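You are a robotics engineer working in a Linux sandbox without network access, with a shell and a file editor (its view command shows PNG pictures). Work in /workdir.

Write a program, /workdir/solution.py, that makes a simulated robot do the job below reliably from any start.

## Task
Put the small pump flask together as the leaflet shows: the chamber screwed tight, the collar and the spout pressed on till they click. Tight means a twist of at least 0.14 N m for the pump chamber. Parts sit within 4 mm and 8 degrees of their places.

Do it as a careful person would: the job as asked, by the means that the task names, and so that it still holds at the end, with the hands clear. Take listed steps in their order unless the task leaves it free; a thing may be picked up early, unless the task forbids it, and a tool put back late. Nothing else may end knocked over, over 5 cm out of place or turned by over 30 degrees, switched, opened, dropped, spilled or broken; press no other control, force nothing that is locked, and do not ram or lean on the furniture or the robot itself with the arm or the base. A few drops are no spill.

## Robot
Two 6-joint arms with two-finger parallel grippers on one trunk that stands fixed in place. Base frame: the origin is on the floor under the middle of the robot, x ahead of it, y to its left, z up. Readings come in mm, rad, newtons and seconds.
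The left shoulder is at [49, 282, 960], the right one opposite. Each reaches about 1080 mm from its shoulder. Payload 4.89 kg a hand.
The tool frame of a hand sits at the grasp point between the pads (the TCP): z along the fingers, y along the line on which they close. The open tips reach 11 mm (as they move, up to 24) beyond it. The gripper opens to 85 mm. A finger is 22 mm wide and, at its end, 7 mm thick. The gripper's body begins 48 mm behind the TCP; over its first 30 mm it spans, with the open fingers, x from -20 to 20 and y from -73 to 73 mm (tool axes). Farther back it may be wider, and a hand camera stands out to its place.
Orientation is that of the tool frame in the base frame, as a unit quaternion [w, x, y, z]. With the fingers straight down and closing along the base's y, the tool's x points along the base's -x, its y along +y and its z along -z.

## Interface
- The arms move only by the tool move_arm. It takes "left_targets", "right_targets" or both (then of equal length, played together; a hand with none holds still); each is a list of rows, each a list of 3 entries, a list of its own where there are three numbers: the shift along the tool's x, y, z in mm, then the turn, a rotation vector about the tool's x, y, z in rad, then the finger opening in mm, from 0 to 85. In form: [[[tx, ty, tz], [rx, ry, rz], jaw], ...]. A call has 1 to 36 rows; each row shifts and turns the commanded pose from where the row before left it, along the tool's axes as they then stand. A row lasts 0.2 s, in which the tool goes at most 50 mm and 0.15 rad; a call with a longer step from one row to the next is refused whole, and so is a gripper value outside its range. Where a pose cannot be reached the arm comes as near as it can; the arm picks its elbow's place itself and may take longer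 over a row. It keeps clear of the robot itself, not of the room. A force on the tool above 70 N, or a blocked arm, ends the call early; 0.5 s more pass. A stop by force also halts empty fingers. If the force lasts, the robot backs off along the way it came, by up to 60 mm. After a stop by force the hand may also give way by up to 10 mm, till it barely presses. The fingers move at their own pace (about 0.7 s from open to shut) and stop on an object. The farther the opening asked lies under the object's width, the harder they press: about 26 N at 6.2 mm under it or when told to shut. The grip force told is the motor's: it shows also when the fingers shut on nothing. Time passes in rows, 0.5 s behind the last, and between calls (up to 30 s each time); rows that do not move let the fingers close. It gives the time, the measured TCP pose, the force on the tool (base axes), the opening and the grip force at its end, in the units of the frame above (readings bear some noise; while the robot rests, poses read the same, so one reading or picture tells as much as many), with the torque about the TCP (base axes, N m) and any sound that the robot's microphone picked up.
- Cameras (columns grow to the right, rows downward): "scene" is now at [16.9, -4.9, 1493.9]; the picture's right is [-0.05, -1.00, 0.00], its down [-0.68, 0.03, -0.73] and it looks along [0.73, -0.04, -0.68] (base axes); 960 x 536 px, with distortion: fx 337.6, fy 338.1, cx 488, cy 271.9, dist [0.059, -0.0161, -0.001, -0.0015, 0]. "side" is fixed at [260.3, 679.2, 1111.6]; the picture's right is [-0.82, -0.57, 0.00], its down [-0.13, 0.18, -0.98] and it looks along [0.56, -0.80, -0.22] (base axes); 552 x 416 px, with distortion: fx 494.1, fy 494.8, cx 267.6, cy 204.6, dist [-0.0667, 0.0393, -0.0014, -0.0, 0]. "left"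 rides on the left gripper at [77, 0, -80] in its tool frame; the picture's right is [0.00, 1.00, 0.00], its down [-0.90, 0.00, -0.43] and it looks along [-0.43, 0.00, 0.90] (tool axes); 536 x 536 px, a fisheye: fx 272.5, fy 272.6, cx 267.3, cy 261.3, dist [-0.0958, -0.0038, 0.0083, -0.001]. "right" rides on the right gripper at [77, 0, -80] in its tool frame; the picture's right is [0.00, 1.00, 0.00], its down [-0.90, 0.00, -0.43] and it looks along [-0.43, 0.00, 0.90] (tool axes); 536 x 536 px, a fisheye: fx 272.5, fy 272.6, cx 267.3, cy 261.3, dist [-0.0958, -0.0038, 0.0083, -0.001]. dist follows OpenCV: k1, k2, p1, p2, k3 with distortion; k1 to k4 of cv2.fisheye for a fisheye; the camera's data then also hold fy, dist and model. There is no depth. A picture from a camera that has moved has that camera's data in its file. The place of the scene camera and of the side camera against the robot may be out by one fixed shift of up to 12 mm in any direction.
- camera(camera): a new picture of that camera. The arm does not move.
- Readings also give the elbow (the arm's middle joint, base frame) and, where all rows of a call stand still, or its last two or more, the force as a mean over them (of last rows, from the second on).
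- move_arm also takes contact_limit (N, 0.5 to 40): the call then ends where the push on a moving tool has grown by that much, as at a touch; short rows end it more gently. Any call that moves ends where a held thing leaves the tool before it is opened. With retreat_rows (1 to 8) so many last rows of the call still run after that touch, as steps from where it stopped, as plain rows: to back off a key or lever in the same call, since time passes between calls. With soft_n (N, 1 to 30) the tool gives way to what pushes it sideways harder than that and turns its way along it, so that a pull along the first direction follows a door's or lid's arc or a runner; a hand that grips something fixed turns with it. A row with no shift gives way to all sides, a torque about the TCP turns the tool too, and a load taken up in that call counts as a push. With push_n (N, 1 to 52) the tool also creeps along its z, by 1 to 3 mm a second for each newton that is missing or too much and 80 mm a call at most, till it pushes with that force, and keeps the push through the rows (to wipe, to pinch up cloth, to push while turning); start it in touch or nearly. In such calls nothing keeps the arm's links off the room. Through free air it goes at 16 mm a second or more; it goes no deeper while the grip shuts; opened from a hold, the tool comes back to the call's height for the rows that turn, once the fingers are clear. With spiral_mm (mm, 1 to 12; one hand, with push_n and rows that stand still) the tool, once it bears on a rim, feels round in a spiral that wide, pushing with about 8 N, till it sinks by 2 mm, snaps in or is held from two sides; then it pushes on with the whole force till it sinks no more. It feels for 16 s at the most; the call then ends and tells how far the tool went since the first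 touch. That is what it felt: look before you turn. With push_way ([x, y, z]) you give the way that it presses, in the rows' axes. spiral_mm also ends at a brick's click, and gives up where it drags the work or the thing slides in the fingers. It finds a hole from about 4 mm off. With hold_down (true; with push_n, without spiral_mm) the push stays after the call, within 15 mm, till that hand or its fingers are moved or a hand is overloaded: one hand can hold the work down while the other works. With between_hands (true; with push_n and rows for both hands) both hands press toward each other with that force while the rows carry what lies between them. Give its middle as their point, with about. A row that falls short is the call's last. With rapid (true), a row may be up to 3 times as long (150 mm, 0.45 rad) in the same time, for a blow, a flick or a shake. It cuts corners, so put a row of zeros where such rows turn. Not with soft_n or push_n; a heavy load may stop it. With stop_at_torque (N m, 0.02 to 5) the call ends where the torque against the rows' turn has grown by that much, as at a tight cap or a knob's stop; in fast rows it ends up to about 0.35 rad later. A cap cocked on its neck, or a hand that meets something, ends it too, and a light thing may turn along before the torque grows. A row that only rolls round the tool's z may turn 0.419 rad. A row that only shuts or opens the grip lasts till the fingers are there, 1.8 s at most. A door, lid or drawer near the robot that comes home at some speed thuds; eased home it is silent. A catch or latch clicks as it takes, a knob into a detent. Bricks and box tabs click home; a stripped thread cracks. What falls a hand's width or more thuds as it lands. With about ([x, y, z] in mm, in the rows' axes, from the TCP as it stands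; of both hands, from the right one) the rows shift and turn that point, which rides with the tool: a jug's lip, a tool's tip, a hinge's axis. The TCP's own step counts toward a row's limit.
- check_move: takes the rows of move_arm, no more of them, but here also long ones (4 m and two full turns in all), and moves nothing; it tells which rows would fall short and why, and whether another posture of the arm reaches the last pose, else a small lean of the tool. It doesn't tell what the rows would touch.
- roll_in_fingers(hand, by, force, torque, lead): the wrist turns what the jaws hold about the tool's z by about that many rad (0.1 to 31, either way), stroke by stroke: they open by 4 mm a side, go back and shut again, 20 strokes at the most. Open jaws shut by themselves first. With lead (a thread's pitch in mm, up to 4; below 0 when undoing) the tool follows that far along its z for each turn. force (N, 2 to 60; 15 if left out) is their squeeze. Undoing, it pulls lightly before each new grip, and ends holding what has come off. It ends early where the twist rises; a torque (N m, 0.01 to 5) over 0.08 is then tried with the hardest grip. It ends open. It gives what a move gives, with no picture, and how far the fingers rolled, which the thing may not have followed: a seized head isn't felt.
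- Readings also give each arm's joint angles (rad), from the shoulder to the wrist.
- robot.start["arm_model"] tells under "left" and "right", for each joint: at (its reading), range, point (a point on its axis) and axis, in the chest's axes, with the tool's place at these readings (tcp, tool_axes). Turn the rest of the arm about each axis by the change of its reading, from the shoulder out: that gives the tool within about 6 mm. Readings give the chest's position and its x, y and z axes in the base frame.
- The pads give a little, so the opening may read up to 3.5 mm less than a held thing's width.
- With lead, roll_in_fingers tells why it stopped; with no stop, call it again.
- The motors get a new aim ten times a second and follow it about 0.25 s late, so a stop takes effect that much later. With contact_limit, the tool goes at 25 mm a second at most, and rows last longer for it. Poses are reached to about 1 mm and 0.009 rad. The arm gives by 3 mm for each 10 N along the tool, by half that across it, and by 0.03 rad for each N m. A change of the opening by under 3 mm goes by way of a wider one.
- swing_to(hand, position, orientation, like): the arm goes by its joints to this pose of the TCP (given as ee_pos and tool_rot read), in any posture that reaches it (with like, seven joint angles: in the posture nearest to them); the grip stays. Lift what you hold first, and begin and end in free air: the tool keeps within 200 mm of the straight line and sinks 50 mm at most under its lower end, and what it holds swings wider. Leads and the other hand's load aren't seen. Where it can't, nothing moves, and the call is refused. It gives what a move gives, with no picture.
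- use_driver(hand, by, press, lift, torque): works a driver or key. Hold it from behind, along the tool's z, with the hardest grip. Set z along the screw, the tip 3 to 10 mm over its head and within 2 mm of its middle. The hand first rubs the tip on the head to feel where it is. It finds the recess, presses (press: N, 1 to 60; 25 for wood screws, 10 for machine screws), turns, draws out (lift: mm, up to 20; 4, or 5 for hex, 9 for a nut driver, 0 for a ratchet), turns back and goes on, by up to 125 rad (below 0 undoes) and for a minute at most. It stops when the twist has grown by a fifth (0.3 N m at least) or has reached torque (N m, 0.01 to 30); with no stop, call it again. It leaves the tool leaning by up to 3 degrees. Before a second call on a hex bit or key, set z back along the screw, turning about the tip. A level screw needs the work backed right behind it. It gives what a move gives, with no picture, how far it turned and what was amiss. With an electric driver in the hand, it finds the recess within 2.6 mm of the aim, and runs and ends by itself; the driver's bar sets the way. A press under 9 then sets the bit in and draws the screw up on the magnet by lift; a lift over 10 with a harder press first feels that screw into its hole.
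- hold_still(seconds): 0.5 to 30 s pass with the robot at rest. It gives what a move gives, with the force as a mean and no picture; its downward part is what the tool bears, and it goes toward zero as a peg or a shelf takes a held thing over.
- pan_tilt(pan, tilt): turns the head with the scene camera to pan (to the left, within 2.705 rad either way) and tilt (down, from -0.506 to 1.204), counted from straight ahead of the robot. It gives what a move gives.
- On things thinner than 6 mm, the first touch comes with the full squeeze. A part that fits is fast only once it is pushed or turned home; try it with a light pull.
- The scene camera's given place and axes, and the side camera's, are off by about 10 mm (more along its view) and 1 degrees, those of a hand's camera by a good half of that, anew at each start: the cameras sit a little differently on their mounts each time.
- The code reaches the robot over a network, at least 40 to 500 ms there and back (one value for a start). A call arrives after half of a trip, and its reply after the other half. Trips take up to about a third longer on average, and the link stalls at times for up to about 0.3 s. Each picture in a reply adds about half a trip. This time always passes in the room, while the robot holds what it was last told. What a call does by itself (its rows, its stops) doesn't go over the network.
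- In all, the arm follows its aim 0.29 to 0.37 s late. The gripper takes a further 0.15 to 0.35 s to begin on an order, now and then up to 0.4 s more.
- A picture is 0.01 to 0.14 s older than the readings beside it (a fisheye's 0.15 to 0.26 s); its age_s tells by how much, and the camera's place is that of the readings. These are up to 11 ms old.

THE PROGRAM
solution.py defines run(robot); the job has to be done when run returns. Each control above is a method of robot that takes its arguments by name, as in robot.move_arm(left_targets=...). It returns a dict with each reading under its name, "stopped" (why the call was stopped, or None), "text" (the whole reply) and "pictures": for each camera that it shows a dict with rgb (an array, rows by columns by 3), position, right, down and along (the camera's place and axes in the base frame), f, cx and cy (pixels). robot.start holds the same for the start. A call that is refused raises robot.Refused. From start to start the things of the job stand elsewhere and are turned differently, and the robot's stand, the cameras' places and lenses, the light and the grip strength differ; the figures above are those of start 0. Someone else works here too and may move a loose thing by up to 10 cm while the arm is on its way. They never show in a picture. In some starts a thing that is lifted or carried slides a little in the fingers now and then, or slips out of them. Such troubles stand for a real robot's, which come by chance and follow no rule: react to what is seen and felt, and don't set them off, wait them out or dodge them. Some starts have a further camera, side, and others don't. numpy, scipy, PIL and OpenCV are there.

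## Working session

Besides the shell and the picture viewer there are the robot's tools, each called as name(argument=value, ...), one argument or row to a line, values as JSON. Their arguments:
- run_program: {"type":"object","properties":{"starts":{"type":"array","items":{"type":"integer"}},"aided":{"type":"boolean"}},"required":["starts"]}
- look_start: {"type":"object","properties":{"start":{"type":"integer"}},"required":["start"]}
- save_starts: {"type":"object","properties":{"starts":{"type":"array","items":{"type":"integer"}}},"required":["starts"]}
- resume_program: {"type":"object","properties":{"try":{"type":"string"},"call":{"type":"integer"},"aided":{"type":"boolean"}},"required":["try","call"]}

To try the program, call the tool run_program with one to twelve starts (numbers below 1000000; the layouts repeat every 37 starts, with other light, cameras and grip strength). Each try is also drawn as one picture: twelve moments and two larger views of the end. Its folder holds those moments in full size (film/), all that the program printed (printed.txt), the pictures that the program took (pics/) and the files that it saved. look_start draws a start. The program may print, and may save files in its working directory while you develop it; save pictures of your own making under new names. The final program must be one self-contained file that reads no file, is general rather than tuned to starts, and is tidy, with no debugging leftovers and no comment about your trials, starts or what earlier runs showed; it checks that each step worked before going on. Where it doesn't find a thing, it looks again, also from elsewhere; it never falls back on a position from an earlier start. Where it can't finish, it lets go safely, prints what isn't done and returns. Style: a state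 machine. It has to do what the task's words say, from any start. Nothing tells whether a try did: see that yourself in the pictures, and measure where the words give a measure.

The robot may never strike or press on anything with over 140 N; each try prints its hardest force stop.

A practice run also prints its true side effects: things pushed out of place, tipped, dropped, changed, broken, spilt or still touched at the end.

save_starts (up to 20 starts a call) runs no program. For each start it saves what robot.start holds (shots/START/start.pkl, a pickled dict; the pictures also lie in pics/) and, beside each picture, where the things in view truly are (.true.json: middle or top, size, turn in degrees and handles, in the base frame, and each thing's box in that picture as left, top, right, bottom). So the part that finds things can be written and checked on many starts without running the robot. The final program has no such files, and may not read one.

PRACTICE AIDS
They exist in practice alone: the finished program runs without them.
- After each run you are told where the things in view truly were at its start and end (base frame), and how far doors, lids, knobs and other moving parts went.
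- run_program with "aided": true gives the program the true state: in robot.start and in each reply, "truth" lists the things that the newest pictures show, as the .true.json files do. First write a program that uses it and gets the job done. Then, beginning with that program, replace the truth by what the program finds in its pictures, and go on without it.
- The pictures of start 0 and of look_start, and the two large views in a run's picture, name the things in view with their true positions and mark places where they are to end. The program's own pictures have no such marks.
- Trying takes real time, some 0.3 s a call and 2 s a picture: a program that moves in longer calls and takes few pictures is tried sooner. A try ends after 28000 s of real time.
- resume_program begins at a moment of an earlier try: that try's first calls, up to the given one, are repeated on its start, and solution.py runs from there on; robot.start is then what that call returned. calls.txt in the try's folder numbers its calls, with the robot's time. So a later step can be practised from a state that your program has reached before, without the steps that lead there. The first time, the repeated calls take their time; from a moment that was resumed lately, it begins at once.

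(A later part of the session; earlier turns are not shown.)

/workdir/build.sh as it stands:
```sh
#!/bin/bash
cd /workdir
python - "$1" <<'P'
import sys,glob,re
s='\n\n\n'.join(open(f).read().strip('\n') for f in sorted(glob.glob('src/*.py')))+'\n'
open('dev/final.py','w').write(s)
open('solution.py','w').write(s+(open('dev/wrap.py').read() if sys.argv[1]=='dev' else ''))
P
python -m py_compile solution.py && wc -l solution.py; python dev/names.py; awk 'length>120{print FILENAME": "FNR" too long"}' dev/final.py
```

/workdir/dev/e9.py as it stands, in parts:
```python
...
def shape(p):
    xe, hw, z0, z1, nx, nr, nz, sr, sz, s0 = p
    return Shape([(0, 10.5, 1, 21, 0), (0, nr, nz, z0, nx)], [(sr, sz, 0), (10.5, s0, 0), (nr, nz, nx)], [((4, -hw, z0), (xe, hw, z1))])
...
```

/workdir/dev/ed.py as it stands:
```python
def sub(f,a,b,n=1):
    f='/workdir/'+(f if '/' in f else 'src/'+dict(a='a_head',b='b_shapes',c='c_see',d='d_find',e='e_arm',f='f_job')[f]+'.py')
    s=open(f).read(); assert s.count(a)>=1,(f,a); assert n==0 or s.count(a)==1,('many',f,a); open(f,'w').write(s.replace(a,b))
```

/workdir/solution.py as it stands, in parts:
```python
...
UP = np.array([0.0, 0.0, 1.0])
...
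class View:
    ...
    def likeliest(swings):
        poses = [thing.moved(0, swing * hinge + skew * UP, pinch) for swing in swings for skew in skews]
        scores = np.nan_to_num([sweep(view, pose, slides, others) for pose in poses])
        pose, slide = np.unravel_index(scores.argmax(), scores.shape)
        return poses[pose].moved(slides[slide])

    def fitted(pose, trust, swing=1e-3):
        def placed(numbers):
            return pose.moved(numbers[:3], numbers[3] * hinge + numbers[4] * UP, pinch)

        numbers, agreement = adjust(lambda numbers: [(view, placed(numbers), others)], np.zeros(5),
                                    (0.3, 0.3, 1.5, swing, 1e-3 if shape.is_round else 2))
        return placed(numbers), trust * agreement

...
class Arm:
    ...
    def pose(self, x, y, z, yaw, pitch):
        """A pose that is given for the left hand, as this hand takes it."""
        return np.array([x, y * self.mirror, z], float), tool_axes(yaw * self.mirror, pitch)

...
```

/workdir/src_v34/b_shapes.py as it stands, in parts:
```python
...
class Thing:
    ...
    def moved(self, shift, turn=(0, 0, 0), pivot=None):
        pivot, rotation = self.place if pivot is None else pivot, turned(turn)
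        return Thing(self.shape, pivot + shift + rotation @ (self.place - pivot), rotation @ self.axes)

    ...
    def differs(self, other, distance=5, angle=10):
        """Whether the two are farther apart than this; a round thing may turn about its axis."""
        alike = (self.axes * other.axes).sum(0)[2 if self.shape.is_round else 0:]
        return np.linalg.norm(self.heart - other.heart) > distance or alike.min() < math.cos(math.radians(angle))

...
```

```bash
cd /workdir && cat src/d_find.py; cat dev/e92.py
```

```text
def sweep(view, thing, shifts, others=(), tile=80.0):
    """How well the picture shows the thing after each of many shifts; nan where it can't tell.

    Its edges count for it, and clutter round about counts against it. A coloured thing has to show
    its colour, and the pale siphon counts double over its stand.
    """
    shape = thing.shape
    tops = thing.place + shape.height * thing.axes[:, 2] + shifts
    tiles = np.floor((shifts - shifts.min(0)) / tile) @ (1e4, 1e2, 1)
    seen = np.linalg.norm(tops - view.eye, axis=1) < 450
    if tiles.any():
        seen &= view.sees(tops, others)
    ring = shape.height / 2 * thing.axes[:, 2] + (shape.radius + 16) * HALO
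    scores = np.full(len(shifts), np.nan)
    for number in np.unique(tiles[seen]):
        chosen = seen & (tiles == number)
        sample = thing.moved(shifts[chosen].mean(0))
        rest = np.float32(thing.place + shifts[chosen] - sample.place)[:, None]
        points, along = sample.outline(view.eye, max(2.5, shape.radius / 4))
        free = view.sees(points, others)
        if free.sum() > 0.35 * len(free):
            points, along = points[free], along[free]
            on, off = (view.clutter[view.pixel_index(np.float32(spots) + rest)]
                       for spots in (points[::3], sample.place + ring))
            edges = view.match(np.float32(points) + rest, view.normals(points, along), shape.tint)
            scores[chosen] = edges.mean(1) + on.mean(1) / 4 - np.median(off, axis=1) / 2
    if shape.tint:
        scores[seen] *= view.tinted_near(shape.tint, thing.heart + shifts[seen], shape.radius / 2).clip(0.4)
    if shape is SHAPES["siphon"] and thing.is_upright and thing.place[2] < TABLE_Z + 20:
        scores[seen] *= 1 + view.wood_round(thing.place + shifts[seen])
    return scores


def consensus(scores):
    """The mean over the views that can tell, lowered where those are few."""
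    scores = np.array(scores)
    return np.nansum(scores, 0) / (np.isfinite(scores).sum(0) + len(scores) / 8)


def grid(x_range, y_range, step):
    x, y = np.meshgrid(np.arange(*x_range, step), np.arange(*y_range, step), indexing="ij")
    return np.stack([x, y, np.zeros_like(x)], -1)


def around(place, reach, step):
    return grid((place[0] - reach, place[0] + reach), (place[1] - reach, place[1] + reach), step)


def standing(name):
    """A thing as it stands on the table or in its holder, at the origin's x and y."""
    return Thing(SHAPES[name], UP * (TABLE_Z + HOLDER_LIFT.get(name, 0)))


def fallen(name):
    """A part in each of the ways in which it can lie on the table."""
    return [Thing(SHAPES[name], UP, turned(turn)).lying(UP) for turn in FALLEN_TURNS[name]]


def refined(views, thing, others=()):
    """A thing after the small shift and turn on the level that suit its edges best."""
    def placed(numbers):
        return thing.moved((*numbers[:2], 0), (0, 0, numbers[2]), thing.heart)

    return placed(adjust(lambda numbers: [(view, placed(numbers), others) for view in views],
                         np.zeros(3), (5, 5, 1e-3 if thing.spins else 10))[0])


def best_turn(views, thing, others):
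    """Turns a thing about its upright axis to where what sticks out from it shows best."""
    shape, core = thing.shape, Thing(thing.shape.core, thing.place)
    rings = ([ring for ring in rings if ring[-1] != 0] for rings in (shape.tubes, shape.rims))
    limbs = Thing(Shape(*rings, shape.boxes, shape.rods), thing.place, thing.axes)

    def score(turn):
        turned_limbs = limbs.moved(0, (0, 0, turn))
        merits = np.concatenate([view.match(*view.edges_of(turned_limbs, [core, *others])) for view in views])
        return merits.sum() / (len(merits) + 20) + 0.06 * math.exp(-(turn / 15) ** 2)

    return thing.moved(0, (0, 0, max(range(-180, 180, 3), key=score)))


def search(views, thing, places, others=()):
    """Which of the places suits a thing best; returns it there and its score.

    Where two suit about as well, the place that it has now is preferred.
    """
    shifts = places.reshape(-1, 3) - thing.heart * (1, 1, 0)
    if not (thing.is_upright or thing.spins):
        return search_lying(views, thing, shifts, others)
    core = thing if thing.shape.is_round else Thing(thing.shape.core, thing.place)
    scores = consensus([sweep(view, core, shifts, others) for view in views])
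    merits = scores * (1 + 0.3 * np.exp(-(shifts ** 2).sum(1) / 9))
    if core is thing:
        return refined(views, thing.moved(shifts[merits.argmax()]), others), scores[merits.argmax()]
    finds, least = [(thing, 0.0)], max((0.5 if thing.shape.boxes else 0.8) * merits.max(), 0.05)
    while merits.max() > least and len(finds) < 8:
        shift = shifts[merits.argmax()]
        merits[np.linalg.norm(shifts - shift, axis=1) < 10] = 0
        found = refined(views, best_turn(views, thing.moved(shift), others), others)
        finds.append((found, score_of(views, found, others)))
    return max(finds, key=lambda find: find[1])


def search_lying(views, thing, shifts, others):
    """The best of the shifts and of all turns for a thing that lies on its side, and its score."""
    def ranked(thing, shifts, turns):
        poses = [thing.moved(0, (0, 0, turn), thing.heart) for turn in turns]
        scores = [consensus([sweep(view, pose, shifts, others) for view in views]) for pose in poses]
        order = np.argsort([-score.max() for score in scores])
        return [poses[number].moved(shifts[scores[number].argmax()]) for number in order]

    nudges = around((0, 0), 4.5, 1.5).reshape(-1, 3)
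    finds = [refined(views, ranked(rough, nudges, range(-12, 13, 3))[0], others)
             for rough in ranked(thing, shifts, range(0, 360, 4 if thing.shape.height > 100 else 20))[:4]]
    finds = [(found, 0.0 if any(map(found.reaches_into, others)) else score_of(views, found, others))
             for found in finds]
    return max(finds, key=lambda find: find[1] * (1 if find[0].differs(thing) else 1.1))


def best_of(views, poses, places, others):
    """Searches for a thing in each of its poses; the first is preferred where two suit about as well."""
    finds = [search(views, pose, places, others) for pose in poses]
    finds = [(found, score and score_of(views, found, others)) for found, score in finds]
    return max(finds, key=lambda find: find[1] * (1.1 if find is finds[0] else 1))


def score_of(views, thing, others=()):
    return consensus([sweep(view, thing, np.zeros((1, 3)), others) for view in views])[0]


def right_way_round(views, thing, marks):
    """A part as it is or end for end, whichever shows its marks more clearly on the side that faces the eye."""
    def merits(view, pose):
        points, normals = view.edges_of(replace(pose, shape=marks), [pose])
        outward, ray = pose.own(points) * (1, 1, 0), pose.own(view.eye) - pose.own(points)
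        facing = (outward * ray).sum(1) > 0.2 * np.linalg.norm(outward, axis=1) * np.linalg.norm(ray, axis=1)
        return view.match(points, normals)[facing]

    return max(thing, thing.end_for_end,
               key=lambda pose: np.hstack([0, *(merits(view, pose) for view in views)]).mean())


def clear_of(places, radius, things):
    """Those of the places where a thing of this radius has room to stand."""
    places = places.reshape(-1, 3)
    for thing in things:
        for x, y, other_radius, _ in np.unique(thing.footprint * (1, 1, 1, 0), axis=0):
            places = places[np.hypot(places[:, 0] - x, places[:, 1] - y) > other_radius + min(radius, 20) - 6]
    return places


def lumps(views, shape, places, others, leaflet, count):
    """Those places of a 4 mm grid where something of about this size stands out most from the table."""
    spots, maps = places.reshape(-1, 3) + (TABLE_Z + 8) * UP, []
    for view in views:
        pixels = view.pixel_index(spots)
        seen = view.sees(spots, others) & (np.linalg.norm(spots - view.eye, axis=1) < 450)
        seen = cv2.erode(seen.reshape(places.shape[:2]).astype(np.uint8), None).ravel()
        odd = view.clutter[pixels] + (view.tinted(shape.tint)[pixels].clip(0, 1) if shape.tint else 0)
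        maps.append(np.where(seen, odd, np.nan))
    odd = consensus(maps) * on_open_table(spots, leaflet, 12)
    odd = cv2.GaussianBlur(odd.reshape(places.shape[:2]), (0, 0), shape.radius / 5, borderType=cv2.BORDER_CONSTANT)
    found = []
    for _ in range(count):
        found.append(spots[odd.argmax()] * (1, 1, 0))
        odd[np.linalg.norm(places - found[-1], axis=2) < 35] = 0
    return found


def on_open_table(places, leaflet, margin):
    """Which of the places are within reach, and this far from the table's edges and the leaflet."""
    (near, far), (right, left), (x, y, _) = WITHIN_REACH_X, TABLE_Y, places.T
    return np.min([x - near, far - x, y - right, left - 8 - y, leaflet.gaps(places)], 0) > margin


def find_leaflet(views):
    shifts, finds = np.float32(grid((-70, 80), (-130, 130), 2.5).reshape(-1, 1, 3)), []
    for yaw in range(-12, 13):
        leaflet = Leaflet(np.array([970, 110, TABLE_Z]), spin(yaw))
        points, along = leaflet.outline()
        scores = sum(view.match(np.float32(points) + shifts, view.normals(points, along)).mean(1) for view in views)
        finds.append((replace(leaflet, place=leaflet.place + shifts[scores.argmax(), 0]), scores.max()))
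    return max(finds, key=lambda find: find[1])[0]


def fit_held(view, thing, pinch, others):
    """Where a held thing is now: as it was, slid a little or, if that suits far better, swung about the pads' line."""
    hinge, shape = view.tool_axes[:, 1], thing.shape
    slides = np.arange(-10.0, 5.1)[:, None] * UP
    swings, skews = (range(-24, 25, 3), [0]) if shape.is_round else (range(-66, 25, 3), range(-5, 6))

    def likeliest(swings):
        poses = [thing.moved(0, swing * hinge + skew * UP, pinch) for swing in swings for skew in skews]
        scores = np.nan_to_num([sweep(view, pose, slides, others) for pose in poses])
        pose, slide = np.unravel_index(scores.argmax(), scores.shape)
        return poses[pose].moved(slides[slide])

    def fitted(pose, trust, swing=1e-3):
        def placed(numbers):
            return pose.moved(numbers[:3], numbers[3] * hinge + numbers[4] * UP, pinch)

        numbers, agreement = adjust(lambda numbers: [(view, placed(numbers), others)], np.zeros(5),
                                    (0.3, 0.3, 1.5, swing, 1e-3 if shape.is_round else 2))
        return placed(numbers), trust * agreement

    fits = [fitted(thing, 1.0), fitted(likeliest([0]), 0.97)]
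    if shape.radius > 8:
        fits.append(fitted(likeliest(swings), 0.78, swing=1))
    return max(fits, key=lambda fit: fit[1])[0]


def track_plain_parts(views):
    """Finds the plainest parts in views whose mounts are not known yet.

    Returns, for each part, where each view on its own puts it.
    """
    places = grid(TABLE_X, TABLE_Y, 3.0)
    shifts, size = places.reshape(-1, 3), places.shape[:2]
    disc = cv2.getStructuringElement(cv2.MORPH_ELLIPSE, (11, 11))
    maps = {name: [sweep(view, standing(name), shifts).reshape(size) for view in views] for name in PLAIN_PARTS}
    totals = {name: consensus([scores * 0 + cv2.dilate(np.nan_to_num(scores), disc) for scores in maps[name]])
              for name in PLAIN_PARTS}
    tracks = {}
    while totals:
        name = max(totals, key=lambda name: totals[name].max())
        away = np.linalg.norm(places - shifts[totals.pop(name).argmax()], axis=2)
        totals = {other: total * (away > 40) for other, total in totals.items()}
        near = [np.nan_to_num(scores) * (away < 30) for scores in maps[name]]
        tracks[name] = {view: refined([view], standing(name).moved(shifts[scores.argmax()]))
                        for view, scores in zip(views, near) if scores.max() > 0.25}
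    return tracks


def rough_mount(views, tracks):
    """The mount with which one camera's views come nearest to agreeing on the tracked parts."""
    bundles = []
    for track in tracks.values():
        tops = {view: track[view].place + UP * track[view].shape.height for view in views if view in track}
        bundles.append([(view, view.axes.T @ (top - view.eye), top[2]) for view, top in tops.items()])

    def scatter(mount):
        misses = [mount / MOUNT_SPREAD]
        for view in views:
            view.set_mount(mount)
        for bundle in bundles:
            rays = [(view.eye, view.axes @ ray, height) for view, ray, height in bundle]
            spots = [(eye + ray * (height - eye[2]) / ray[2])[:2] for eye, ray, height in rays]
            misses += [one - other for i, one in enumerate(spots) for other in spots[:i]]
        return np.concatenate(misses)

    mount = least_squares(scatter, np.zeros(6), loss="soft_l1").x
    mount = least_squares(scatter, mount, loss="cauchy").x
    scatter(mount)
    return mount


def fine_mount(views, things, mount):
    """The mount with which one camera's views agree on the things' edges, and how well they do."""
    things = {name: Thing(thing.shape.core, thing.place) for name, thing in things.items()}
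    in_front = {name: [things["flask"]] if name != "flask" and "flask" in things else [] for name in things}
    sightings = [(view, name) for view in views for name, thing in things.items()
                 if np.linalg.norm(thing.place - view.eye) < 400
                 and search([view], thing, around(thing.place, 6, 2), in_front[name])[1] > LEAST_SCORE[name]]
    names = sorted({name for _, name in sightings})
    if len(sightings) < 8:
        return mount, 0.0

    def scene(numbers):
        for view in views:
            view.set_mount(numbers[:6])
        shifts = dict(zip(names, numbers[6:].reshape(-1, 2)))
        now = {name: things[name].moved((*shift, 0)) for name, shift in shifts.items()}
        return [(view, now[name], in_front[name]) for view, name in sightings]

    numbers, agreement = adjust(scene, [*mount, *[0, 0] * len(names)], [*MOUNT_SPREAD, *[5, 5] * len(names)],
                                (4.0, 3.0, 2.0, 1.5, 1.5))
    return numbers[:6], agreement
exec(open('/workdir/dev/lib.py').read())
from multiprocessing import Pool
np.set_printoptions(precision=1)
def make(side,trust):
  def fit(view, thing, pinch, others):
    hinge, shape = view.tool_axes[:, 1], thing.shape
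    slides = np.arange(-10.0, 7.1)[:, None] * UP
    swings, skews = (range(-24, 25, 3), [0]) if shape.is_round else (range(-66, 25, 3), range(-5, 6))
    ways = np.array([np.cross(hinge, UP), hinge, UP])
    def likeliest(swings):
        poses = [thing.moved(0, swing * hinge + skew * UP, pinch) for swing in swings for skew in skews]
        scores = np.nan_to_num([sweep(view, pose, slides, others) for pose in poses])
        pose, slide = np.unravel_index(scores.argmax(), scores.shape)
        return poses[pose].moved(slides[slide])
    def fitted(pose, trust, swing=1e-3, ahead=0.3):
        def placed(numbers):
            return pose.moved(numbers[:3] @ ways, numbers[3] * hinge + numbers[4] * UP, pinch)
        numbers, agreement = adjust(lambda numbers: [(view, placed(numbers), others)], np.zeros(5),
                                    (ahead, 0.3, 1.5, swing, 1e-3 if shape.is_round else 2))
        return placed(numbers), trust * agreement
    slid=likeliest([0]); free=0.3+side*max(math.dist(slid.place,thing.place)-trust,0)
    fits = [fitted(thing, 1.0), fitted(slid, 0.97, ahead=free)]
    if shape.radius > 8:
        fits.append(fitted(likeliest(swings), 0.78, swing=1, ahead=free))
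    return max(fits, key=lambda fit: fit[1])[0]
  return fit
V=[fit_held,make(0.2,1),make(0.6,1)]
def one(c):
    f,g=c; p,q=load(f),load(g); n=os.path.basename(f).split('_')[1]; k=[x.name for x in PARTS].index(n); part=PARTS[k]
    v,w=view_of(f,p['mount']),view_of(g,q['mount']); fs=SHAPES['flask']
    for x in PARTS[:k]: fs=fs.topped(SHAPES[x.name],x.seat)
    flask=Thing(fs,*p['things']['flask']); out=[]
    for fit in V:
        pin=lambda v:v.tcp+(tip_reach(part.width)-6)*v.tool_axes[:,2]
        t=fit(v,Thing(SHAPES[n],*p['held']),pin(v),[flask]).seen_from(v.tcp,v.tool_axes).carried(w.tcp,w.tool_axes)
        t=fit(w,t,pin(w),[flask]); c=t.place+t.axes@(20.5*(n=='spout'),0,{'plunger':24,'spring':35,'spout':22}.get(n,t.shape.height)/2)-q['truth'][n]['centre']
        out.append((math.hypot(*c[:2]),c[2],math.degrees(math.acos(min(1,t.axes[2,2])))-q['truth'][n]['tilt']))
    return f[5:17],n,np.array(out)
C=[]
for d in sorted(glob.glob('runs/0*')):
    if d[5:8] in ('027','035','037'):
        F=sorted(glob.glob(d+'/*.pkl')); C+=[(b,c) for a,b,c in zip(F,F[1:],F[2:]) if a.endswith('grasp.pkl') and b.endswith('carry.pkl') and c.endswith('aim.pkl') and 'spout' not in b]
with Pool(2) as P: R=P.map(one,C)
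for n in [x.name for x in PARTS[:-1]]:
    E=np.array([r[2] for r in R if r[1]==n]); print(n,len(E),'side',['%.2f'%x for x in E[...,0].mean(0)],'>2:',(E[...,0]>2).sum(0),'z>2',(abs(E[...,1])>2).sum(0))
for r in R:
    if np.ptp(r[2][:,0])>0.5 or r[2][0,0]>2.3: print(r[0],r[1],*r[2])
```

```bash
cd /workdir && export OMP_NUM_THREADS=1 && sed -e "s/and 'spout' not in b/and 'spout' in b/" -e "s/for n in \[x.name for x in PARTS\[:-1\]\]/for n in ['spout']/" -e "s/V=\[fit_held,make(0.2,1),make(0.6,1)\]/V=[fit_held,make(0.6,1)]/" dev/e92.py > dev/e93.py && time timeout 500 python dev/e93.py
```

```text
spout 32 side ['0.75', '0.78'] >2: [1 2] z>2 [2 3]
027_start116 spout [1.  0.4 0.3] [1.8 5.1 8.8]
real	0m51.338s
user	1m39.573s
sys	0m0.625s
```

```bash
cd /workdir && cat src/a_head.py src/e_arm.py
```

```text
"""Puts the small pump flask together, part by part, in the order of its leaflet.

The things are found by matching their outlines in the pictures of the hand cameras, which
are first calibrated on the things themselves. Lengths are in mm and angles in degrees.
"""
import copy
import itertools
import math
import re
from dataclasses import dataclass, field, replace
from functools import cached_property, lru_cache

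import cv2
import numpy as np
from scipy.optimize import least_squares
from scipy.spatial.transform import Rotation

UP = np.array([0.0, 0.0, 1.0])
HALO = np.array([(math.cos(angle), math.sin(angle), 0) for angle in np.radians(range(0, 360, 24))])

# The room: this job's end of the table, as far as things are laid out on it and as far as the arms reach.
TABLE_X, TABLE_Y, TABLE_Z = (640.0, 1010.0), (-290.0, 358.0), 740.0
WITHIN_REACH_X = (640.0, 1100.0)

# The arms: where the left one starts, the lengths in its wrist, and how far its two long links reach.
SHOULDER = np.array([60.0, 420.0, 960.0])
WRIST_ASIDE, WRIST_LINK, WRIST_TO_TCP, FULL_STRETCH = 134.0, 100.0, 242.0, 814.0

# The hands. A mount is the shift and turn by which a camera sits otherwise than stated.
CAMERA_ON_TOOL = np.array([77.0, 0.0, -80.0])
CAMERA_AXES = np.array([[0.0, -0.9023, -0.4311], [1.0, 0.0, 0.0], [0.0, -0.4311, 0.9023]])
MOUNT_SPREAD = np.array([6.0, 6.0, 6.0, 0.5, 0.5, 0.5])
WIDE_OPEN = 85.0
PAD_WIDTH = 22.0
HEADROOM = 35.0

# Poses of the left hand (x, y, least z, yaw, pitch); the right hand's are their mirror images.
PARKING = (600, 330, 1060, 0, 10)
LOOKOUTS = (((740, 235, 1050, 0, 0), (810, 170, 960, 60, 5), (800, 145, 960, -20, 20), (810, 105, 960, -90, 5)),
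            ((760, 60, 1020, -20, 0), (850, 230, 990, -70, 10), (730, 170, 960, 30, 0), (930, 220, 1000, 0, 40)))

# The things in the order of the search, plainest first, with the least score that counts as a find.
LEAST_SCORE = {"flask": 0.2, "plunger": 0.42, "gasket": 0.36, "valve": 0.25, "bellows": 0.28, "chamber": 0.23,
               "collar": 0.25, "siphon": 0.22, "spout": 0.2, "spring": 0.18}
PLAIN_PARTS = ("plunger", "gasket", "valve", "bellows", "chamber", "collar")
HOLDER_LIFT = {"siphon": 14.0, "valve": 7.0}
WOOD_TINT = (1, 0, -1)
PEG_RADIUS = 43.5

# Pushes that seat a part: the force in N, and whether the hand feels round for the opening.
LIGHT_PUSHES = ((4, False), (6, True))
FIRM_PUSHES = ((14, True), (14, False))
THREAD_PITCH = 3.0
MOST_TURNING = 1500
AIMED_TWIST, LEAST_TWIST = 0.26, 0.19   # N m; tight is 0.14


@dataclass(frozen=True)
class Part:
    """A step of the leaflet. Entry, bears and seat are heights of the part's foot over the flask's."""
    name: str
    width: float    # between the fingers
    bite: float     # height of the finger tips over its foot
    entry: float    # where it begins to need its true place
    bears: float    # where the hand feels it come to bear
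    seat: float     # where it sits in the end
    fastening: str = ""
    doubt: float = 3.0   # how far it may slide in the fingers unseen


PARTS = (Part("gasket", 48, 8.5, 154, 146.5, 144),
         Part("siphon", 16, 136, 42, 30, 30, doubt=6),
         Part("chamber", 58, 29, 162, 150.4, 143, "screw"),
         Part("valve", 14, 12, 176, 167, 167, doubt=5.5),
         Part("spring", 24, 23, 186, 166.3, 166, doubt=6.5),
         Part("bellows", 49, 28, 201, 167.5, 166),
         Part("plunger", 40, 12, 206, 202.3, 202),
         Part("collar", 58, 8, 226, 192, 192, "click"),
         Part("spout", 21, 9, 152, 140, 140, "click"))

# The turns from upright in which a fallen part can come to lie.
ON_SIDE, ON_HEAD = (0, 90, 0), (0, 180, 0)
FALLEN_TURNS = {"gasket": [ON_HEAD], "siphon": [(0, 82, 0)], "chamber": [ON_SIDE, ON_HEAD],
                "valve": [ON_SIDE, ON_HEAD], "spring": [ON_SIDE], "bellows": [ON_SIDE],
                "plunger": [(0, 104, 0), ON_HEAD], "collar": [ON_SIDE, ON_HEAD],
                "spout": [(90, 0, 0), (-90, 0, 0), (180, 0, 0)]}

# Holds for shifting a part: the point to pinch and the line between the fingers. The first also serves to raise it.
HOLDS = {"gasket": [((0, 0, -4), (0, 44, 0))],
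         "siphon": [((0, 0, 145), (0, 16, 0)), ((0, 0, 85), (0, 7, 0)), ((0, 0, 45), (0, 7, 0))],
         "chamber": [((0, 0, 37), (0, 58, 0)), ((0, 0, 12), (0, 58, 0)), ((0, 0, 24.5), (0, 0, 49))],
         "valve": [((0, 0, 13.5), (0, 14, 0)), ((0, 0, 9.5), (0, 0, 19))],
         "spring": [((0, 0, 31), (0, 24, 0)), ((0, 0, 8), (0, 24, 0)), ((0, 0, 17.5), (0, 0, 35))],
         "bellows": [((0, 0, 36), (0, 49, 0)), ((0, 0, 8), (0, 49, 0)), ((0, 0, 20), (0, 0, 40))],
         "plunger": [((0, 0, 20), (0, 44, 0)), ((0, 0, 12), (0, 0, 24))],
         "collar": [((0, 0, 16), (0, 58, 0)), ((0, 0, 11), (0, 0, 22))],
         "spout": [((20, 0, 15), (61, 0, 0)), ((2, 0, 12), (0, 21, 0)), ((40, 0, 15), (0, 18, 0)),
                   ((2, 0, 11), (0, 0, 22)), ((42, 0, 11), (0, 0, 21))]}
REVERSIBLE = ("spring", "bellows")
TOPPLING_TURN = {"gasket": 105, "plunger": 118}


class Setback(Exception):
    """A step did not go as it should."""


class Slip(Setback):
    """The part has left the fingers."""


def spin(yaw):
    return Rotation.from_euler("z", yaw, degrees=True).as_matrix()


def heading(yaw):
    return spin(yaw)[:, 0]


def bearing(vector):
    return math.degrees(math.atan2(vector[1], vector[0]))


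def wrap(angle):
    return (angle + 180.0) % 360.0 - 180.0


def turned(vector):
    """The rotation matrix of a rotation vector in degrees."""
    return cv2.Rodrigues(np.radians(np.asarray(vector, float)))[0]


def tool_axes(yaw, pitch):
    """Fingers down and tipped toward the yaw by the pitch, with the camera on the near side."""
    return spin(yaw) @ turned((0, -pitch, 0)) @ np.diag([-1.0, 1.0, -1.0])


def tool_yaw(axes):
    return bearing(axes[:, 1]) - 90.0


def swung(place, axes, axis, angle):
    """A pose after a turn about the upright line through the axis point."""
    return axis + spin(angle) @ (place - axis), spin(angle) @ axes


def tip_reach(opening):
    """How far the finger tips stand out beyond the TCP at this opening."""
    return 11.0 + 0.93 * (math.sqrt(57.15 ** 2 - (opening / 2 - 4.9) ** 2) - 43.0)



# --------------------------------------------------------------------------------------
# Moving

class Arm:
    """One arm with its hand and camera. Its load is the held thing, in the tool's axes."""

    def __init__(self, robot, side, sounds):
        self.robot, self.side, self.sounds = robot, side, sounds
        self.mirror = 1 if side == "left" else -1
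        self.base = SHOULDER * (1, self.mirror, 1)
        self.mount, self.calibrated = np.zeros(6), False
        self.jaw, self.load, self.parked = WIDE_OPEN, None, False
        self.read(robot.start)

    def read(self, reply):
        w, x, y, z = reply[f"{self.side}_tool_rot"]
        self.axes = Rotation.from_quat([x, y, z, w]).as_matrix()
        self.tcp = np.array(reply[f"{self.side}_ee_pos"], float)
        self.force = np.array(reply.get(f"{self.side}_mean force", reply[f"{self.side}_ft_force"]), float)
        self.torque = np.array(reply[f"{self.side}_torque"], float)
        self.opening = reply[f"{self.side}_gripper_width"]
        self.sounds.extend(re.findall("snap|click|pop", str(reply.get("heard"))))
        if self.load and (self.opening < 3 or "left the tool" in str(reply.get("stopped"))):
            self.load = None
            raise Slip("it slipped out of the fingers")

    @property
    def held(self):
        return self.load.carried(self.tcp, self.axes)

    def hold(self, thing):
        self.load = thing.seen_from(self.tcp, self.axes)

    def ahead(self, place):
        """The yaw in which the arm points when it reaches for a place."""
        return bearing(place - self.base)

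    def pan(self, place, axes):
        """How far the shoulder is turned in a pose of the tool."""
        wrist = place - WRIST_TO_TCP * axes[:, 2] - self.base
        return bearing(wrist) + self.mirror * math.degrees(WRIST_ASIDE / math.hypot(*wrist[:2]))

    def roll(self, place, axes):
        """About how far the wrist is turned from its middle in a pose of the tool."""
        return wrap(tool_yaw(axes) - self.pan(place, axes))

    def pose(self, x, y, z, yaw, pitch):
        """A pose that is given for the left hand, as this hand takes it."""
        return np.array([x, y * self.mirror, z], float), tool_axes(yaw * self.mirror, pitch)

    def twist(self, axis):
        """The torque on the tool about an upright axis, in N m."""
        return self.torque[2] + np.cross((self.tcp - axis) / 1000, self.force)[2]

    def look(self):
        picture = self.robot.camera(camera=self.side)["pictures"][self.side]
        return View(picture, self.tcp, self.opening, self.mount)

    def line(self, start, end, step, turn_step=8.0):
        """Poses on the straight way between two. The wrist never turns through the side where it has its stop."""
        yaws = np.array([self.pan(*pose) + self.roll(*pose) for pose in (start, end)])
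        leans = [Rotation.from_matrix(axes @ tool_axes(yaw, 0).T).as_rotvec(degrees=True)
                 for (_, axes), yaw in zip((start, end), yaws)]
        count = math.ceil(max(math.dist(start[0], end[0]) / step, (np.ptp(yaws) + math.dist(*leans)) / turn_step, 1))
        between = (np.linspace(*ends, count + 1)[1:] for ends in ((start[0], end[0]), leans, yaws))
        return [(place, turned(lean) @ tool_axes(yaw, 0)) for place, lean, yaw in zip(*between)]

    def rows(self, poses):
        return [[((place - start) @ before).tolist(), Rotation.from_matrix(before.T @ axes).as_rotvec().tolist(),
                 float(self.jaw)] for (start, before), (place, axes) in zip([(self.tcp, self.axes), *poses], poses)]

    def follow(self, poses, **options):
        """Goes through the poses; tells whether one of the stops asked for in the options came first."""
        self.parked = False
        rows = self.rows(poses)
        for first in range(0, len(rows), 36):
            reply = self.robot.move_arm(**{f"{self.side}_targets": rows[first:first + 36]}, **options)
            self.read(reply)
            if reply["stopped"] and not options:
                raise Setback("the arm was stopped on its way")
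            if reply["stopped"]:
                return True
        return False

    def move(self, place, axes=None, step=30.0, rest=0, **options):
        poses = self.line((self.tcp, self.axes), (place, self.axes if axes is None else axes), step)
        return self.follow(poses + poses[-1:] * rest, **options)

    def creep(self, place, axes=None, step=5.0):
        """Goes to a pose near things, ready to stop at a touch."""
        touched = self.move(place, axes, step, rest=2, contact_limit=5)
        if math.dist(self.tcp, place) > (3.5 if touched else 8):
            raise Setback("the hand met something on its way" if touched else "the arm fell short")

    def stay(self, **options):
        return self.move(self.tcp, rest=2, **options)

    def may_reach(self, place, axes):
        """Whether the arm is long enough for a pose, well clear of the wrist's stop, itself and the parked hand."""
        wrist = place - WRIST_TO_TCP * axes[:, 2] - self.base
        across = heading(self.pan(place, axes) + 90)
        link = np.cross(axes[:, 2], across)
        stretch = np.linalg.norm(wrist - wrist @ across * across - WRIST_LINK * link / np.linalg.norm(link))
        apart = min(math.dist((x, -self.mirror * y), PARKING[:2]) for x, y, _ in (place, self.base + wrist))
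        folded = self.mirror * axes[:, 2] @ across
        return stretch < FULL_STRETCH and abs(self.roll(place, axes)) < 155 and -0.9 < folded < 0.6 and apart > 230

    def can_reach(self, poses):
        way = [pose for ends in zip([(self.tcp, self.axes), *poses], poses) for pose in self.line(*ends, 400, 60)]
        try:
            reply = self.robot.check_move(**{f"{self.side}_targets": self.rows(way)})
        except self.robot.Refused:
            return False
        return not any("fall short" in key for key in reply)

    def grip(self, width, tolerance=3):
        self.jaw = 0.0
        self.stay()
        if abs(self.opening - width) > tolerance:
            raise Setback("the fingers did not get hold of it")

    def let_go(self, opening):
        self.load, self.jaw = None, min(opening, WIDE_OPEN)
        self.stay()


# --------------------------------------------------------------------------------------
# Choosing a grasp

@dataclass
class Grasp:
    """A way to take a part. With a goal, the part is only put down there to be taken anew."""
    arm: Arm
    load: Thing
    width: float
    cost: float
    goal: Thing = None
    insertions: int = 0


def cheapest(grasps, count):
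    return sorted((grasp for grasp in grasps if grasp.cost < Planner.HOPELESS), key=lambda grasp: grasp.cost)[:count]


class Planner:
    """Lists the ways in which one arm can get at a part among other things, from above the ceiling."""
    DETOUR = 60.0
    HOPELESS = 1200.0

    def __init__(self, arm, part, others, leaflet, ceiling, failed):
        self.arm, self.part, self.others, self.leaflet = arm, part, others, leaflet
        self.ceiling, self.failed = ceiling, failed

    def cost(self, place, axes, width):
        points = place + hand_points(width + 14) @ axes.T
        if points[:, 2].min() < TABLE_Z + 1 or not all(self.arm.may_reach(np.append(place[:2], height), axes)
                                                       for height in (place[2], self.ceiling)):
            return math.inf
        wrist = place - 250 * axes[:, 2]
        strain = abs(wrap(tool_yaw(axes) - self.arm.ahead(place))) / 10 + math.dist(wrist[:2], self.arm.base[:2]) / 20
        again = sum(100 * math.exp(-np.sum((axes - other) ** 2) / 0.3 - np.sum((place - spot) ** 2) / 900)
                    for spot, other in self.failed)
        return crowding(points, self.others) + 8 * max(15 - self.leaflet.gaps(points).min(), 0) + strain + again

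    def lookouts(self, spot):
        """Poses on three sides from which the camera has a near and free view of a spot on the table."""
        spot = np.append(spot[:2], TABLE_Z + 15)

        def cost(pose):
            eye = pose[0] + pose[1] @ CAMERA_ON_TOOL
            hidden = any(other.hides(spot[None], eye)[0] for other in self.others)
            return self.cost(*pose, 70) + 200 * hidden + math.dist(eye, spot) / 2

        heights = np.arange(max(60, SHAPES[self.part.name].height + 35), 300, 45)
        sides = [[(spot + height * UP, tool_axes(self.arm.ahead(spot) + middle + turn, pitch))
                  for height in heights for turn in (-30, 0, 30) for pitch in (20, 45)] for middle in (-80, 0, 80)]
        return [pose for pose in (min(side, key=cost) for side in sides) if cost(pose) < 500]

    def grasps(self, thing):
        """All grasps of the part: to fit it, to raise it from its side or head, or to lay it elsewhere."""
        if thing.is_upright and (thing.spins or thing.place[2] > TABLE_Z + 100):
            return self.fitting(thing)
        grasps = self.relayed([grasp for hold in HOLDS[self.part.name]
                               for grasp in self.handling(thing, hold, (-40, -20, 0, 20, 40, 55), (-15, 0, 15))], thing)
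        if thing.is_upright:
            return grasps + self.fitting(thing)
        for grasp, raised in self.raising(thing):
            cannot_stand = raised.is_upright and self.part.name in HOLDER_LIFT
            grasps += [grasp] if cannot_stand else self.relayed([grasp], raised, -2 * self.DETOUR)
        return grasps

    def grasp(self, thing, tip, axes, width, extra=0):
        place = tip - tip_reach(width) * axes[:, 2]
        return Grasp(self.arm, thing.seen_from(place, axes), width, self.cost(place, axes, width) + extra)

    def fitting(self, thing):
        """Grasps of an upright part that leave room to fit it. A greater pitch reaches farther."""
        pinch, yaws = thing.place + (self.part.bite + 4) * UP, self.arm.ahead(thing.place) + np.arange(-120, 121, 15)
        if not thing.spins:
            pinch, yaws = pinch + 4 * thing.axes[:, 0], [thing.yaw + 180]
        return [self.grasp(thing, pinch + 4 * axes[:, 2] + 0.13 * (pitch - 20) * UP, axes, self.part.width, pitch - 20)
                for pitch in (20, 30, 40) for axes in (tool_axes(yaw, pitch) for yaw in yaws)]

    def handling(self, thing, hold, pitches, skews=(0,)):
        """Grasps that only have to hold the part, with the finger tips just clear of the table."""
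        pinch, span = hold
        across = np.cross(UP, thing.axes[:, 2]) if thing.shape.is_round and span[1] else thing.axes @ span
        if abs(across[2]) > max(span) / 2:
            return []
        yaws, grasps = range(0, 360, 30) if thing.spins else bearing(across) + np.array([-90, 90]), []
        for yaw, pitch, skew in itertools.product(yaws, pitches, [0] if thing.spins else skews):
            axes = tool_axes(yaw + skew, pitch)
            tip = thing.place + thing.axes @ pinch + 6 * axes[:, 2]
            tip[2] = max(tip[2], TABLE_Z + 2.5 + PAD_WIDTH / 2 * abs(axes[2, 0]))
            grasps.append(self.grasp(thing, tip, axes, max(span), max(pitch - 20, 0) + 5 * abs(skew)))
        return cheapest(grasps, 6)

    def raising(self, thing):
        """Low grasps from which a quarter turn of the hand brings the part more upright, and the part after it.

        A flat part on its head is turned further, past its balance, so that it topples upright.
        """
        turn = TOPPLING_TURN.get(self.part.name, 90) if thing.spins else 90
        pairs = [(grasp, thing.moved(0, -turn * grasp.load.tool_for(thing)[1][:, 1]))
                 for grasp in self.handling(thing, HOLDS[self.part.name][0], [-70] if turn > 90 else [-55, -62])]
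        better = [pair for pair in pairs if pair[1].axes[2, 2] > thing.axes[2, 2] + 0.5]
        return sorted(better, key=lambda pair: pair[0].cost)[:3]

    def relayed(self, grasps, thing, bonus=0):
        """These grasps, each with the turns in which it can put the thing down at a free spot to be taken anew."""
        spot, relayed = self.free_spot(thing), []
        for turn in range(0, 360, 30) if grasps else ():
            goal = thing.moved(0, (0, 0, turn)).lying(spot)
            extra = self.DETOUR + bonus + self.cost_of_next(goal) + crowding(goal.footprint[:, (0, 1, 3)], self.others)
            for grasp in grasps:
                place, axes = grasp.load.tool_for(goal)
                cost = grasp.cost + extra + self.cost(place + 5 * UP, axes, grasp.width)
                relayed.append(replace(grasp, goal=goal, cost=cost))
        return relayed

    def cost_of_next(self, thing):
        """What the next grasp would cost that brings a part further, if it lay like this."""
        if thing.shape.is_round and thing.axes[2, 2] > 0.2:
            return 0
        grasps = self.fitting(thing) if thing.is_upright else [grasp for grasp, _ in self.raising(thing)]
        return min([math.inf, *(grasp.cost for grasp in grasps)])

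    def free_spot(self, thing):
        """A place well inside the table, near the thing and far from the others."""
        margin = 55 + thing.shape.height / 2
        spots = grid((TABLE_X[0] + margin, 860), (TABLE_Y[0] + margin, 280), 15).reshape(-1, 3)
        room = np.min([gaps(spots, other) - other.shape.height / 4 for other in self.others], 0)
        way = sum(np.linalg.norm((spots - place)[:, :2], axis=1) for place in (thing.heart, self.arm.base))
        return spots[np.argmax(room.clip(None, 90) - way / 12)]
```

```bash
cd /workdir && export OMP_NUM_THREADS=1 && cp -r src src_v37 && PYTHONPATH=dev python - <<'P'
from ed import sub
sub('d', '''    slides = np.arange(-10.0, 5.1)[:, None] * UP
''', '''    slides, ways = np.arange(-10.0, 7.1)[:, None] * UP, np.array([np.cross(hinge, UP), hinge, UP])
''')
sub('d', '''    def fitted(pose, trust, swing=1e-3):
        def placed(numbers):
            return pose.moved(numbers[:3], numbers[3] * hinge + numbers[4] * UP, pinch)
''', '''    def fitted(pose, trust, along_pads=0.3, swing=1e-3):
        def placed(numbers):
            return pose.moved(numbers[:3] @ ways, numbers[3] * hinge + numbers[4] * UP, pinch)
''')
sub('d', "(0.3, 0.3, 1.5, swing, 1e-3 if shape.is_round else 2))", "(along_pads, 0.3, 1.5, swing, 1e-3 if shape.is_round else 2))")
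sub('d', '''    fits = [fitted(thing, 1.0), fitted(likeliest([0]), 0.97)]
    if shape.radius > 8:
        fits.append(fitted(likeliest(swings), 0.78, swing=1))
''', '''    slid = likeliest([0])
    along_pads = 0.3 + 0.6 * max(math.dist(slid.place, thing.place) - 1, 0) * shape.is_round
    fits = [fitted(thing, 1.0), fitted(slid, 0.97, along_pads)]
    if shape.radius > 8:
        fits.append(fitted(likeliest(swings), 0.78, along_pads, swing=1))
''')
sub('f', "not found.differs(seated, 3.2)):", "not found.differs(seated, 4)):")
P
sed -n 170,200p src/b_shapes.py; ./build.sh; grep -n "open(\|import os\|pickle" solution.py; tail -5 solution.py; cat res.sh
```

```text
    @property
    def end_for_end(self):
        return self.moved(0, 180 * self.axes[:, 0], self.place + self.shape.height / 2 * self.axes[:, 2])

    def lying(self, spot):
        """The same thing, moved to rest on the table with its heart over a spot."""
        lean = math.hypot(*self.axes[2, :2])
        ends = [(radius, z, x) for _, radius, *heights, x in self.shape.tubes for z in heights] + self.shape.rims
        lowest = 0.0 if self.is_upright else min(self.axes[2] @ (x, 0, z) - lean * radius for radius, z, x in ends)
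        return self.moved((*(spot - self.heart)[:2], TABLE_Z - lowest - self.place[2]))

    def differs(self, other, distance=5, angle=10):
        """Whether the two are farther apart than this; a round thing may turn about its axis."""
        alike = (self.axes * other.axes).sum(0)[2 if self.shape.is_round else 0:]
        return np.linalg.norm(self.heart - other.heart) > distance or alike.min() < math.cos(math.radians(angle))

    def reaches_into(self, other):
        """Whether its rims lie partly inside the body of another thing, which stands upright."""
        rims = np.vstack([(x, 0, z) + radius * HALO for radius, z, x in self.shape.rims])
        return gaps(self.place + rims @ self.axes.T, Thing(other.shape.core, other.place)).min() < -3

    def seen_from(self, place, axes):
        """The same thing in the frame of a tool that has this pose."""
        return self.carried(-place @ axes, axes.T)

    def tool_for(self, goal):
        """For a thing in a tool's frame: the tool's pose that brings it to the goal."""
        axes = goal.axes @ self.axes.T
        return goal.place - axes @ self.place, axes

    @cached_property
1632 solution.py
        self.park()


def run(robot):
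    Job(robot).run()
#!/bin/bash
# res.sh RUN CALL STATE [STOP_AT]
cd /workdir; ./build.sh dev
python - "$@" <<'P'
import sys,pickle
run,call,state=sys.argv[1:4]
b=pickle.load(open(f'runs/{run}/snaps.pickle','rb'))[int(call),state]
open('solution.py','a').write(f'\nRESUME = {(state,b)!r}\n'+(f'STOP_AT = {sys.argv[4]!r}\n' if len(sys.argv)>4 else ''))
P
```

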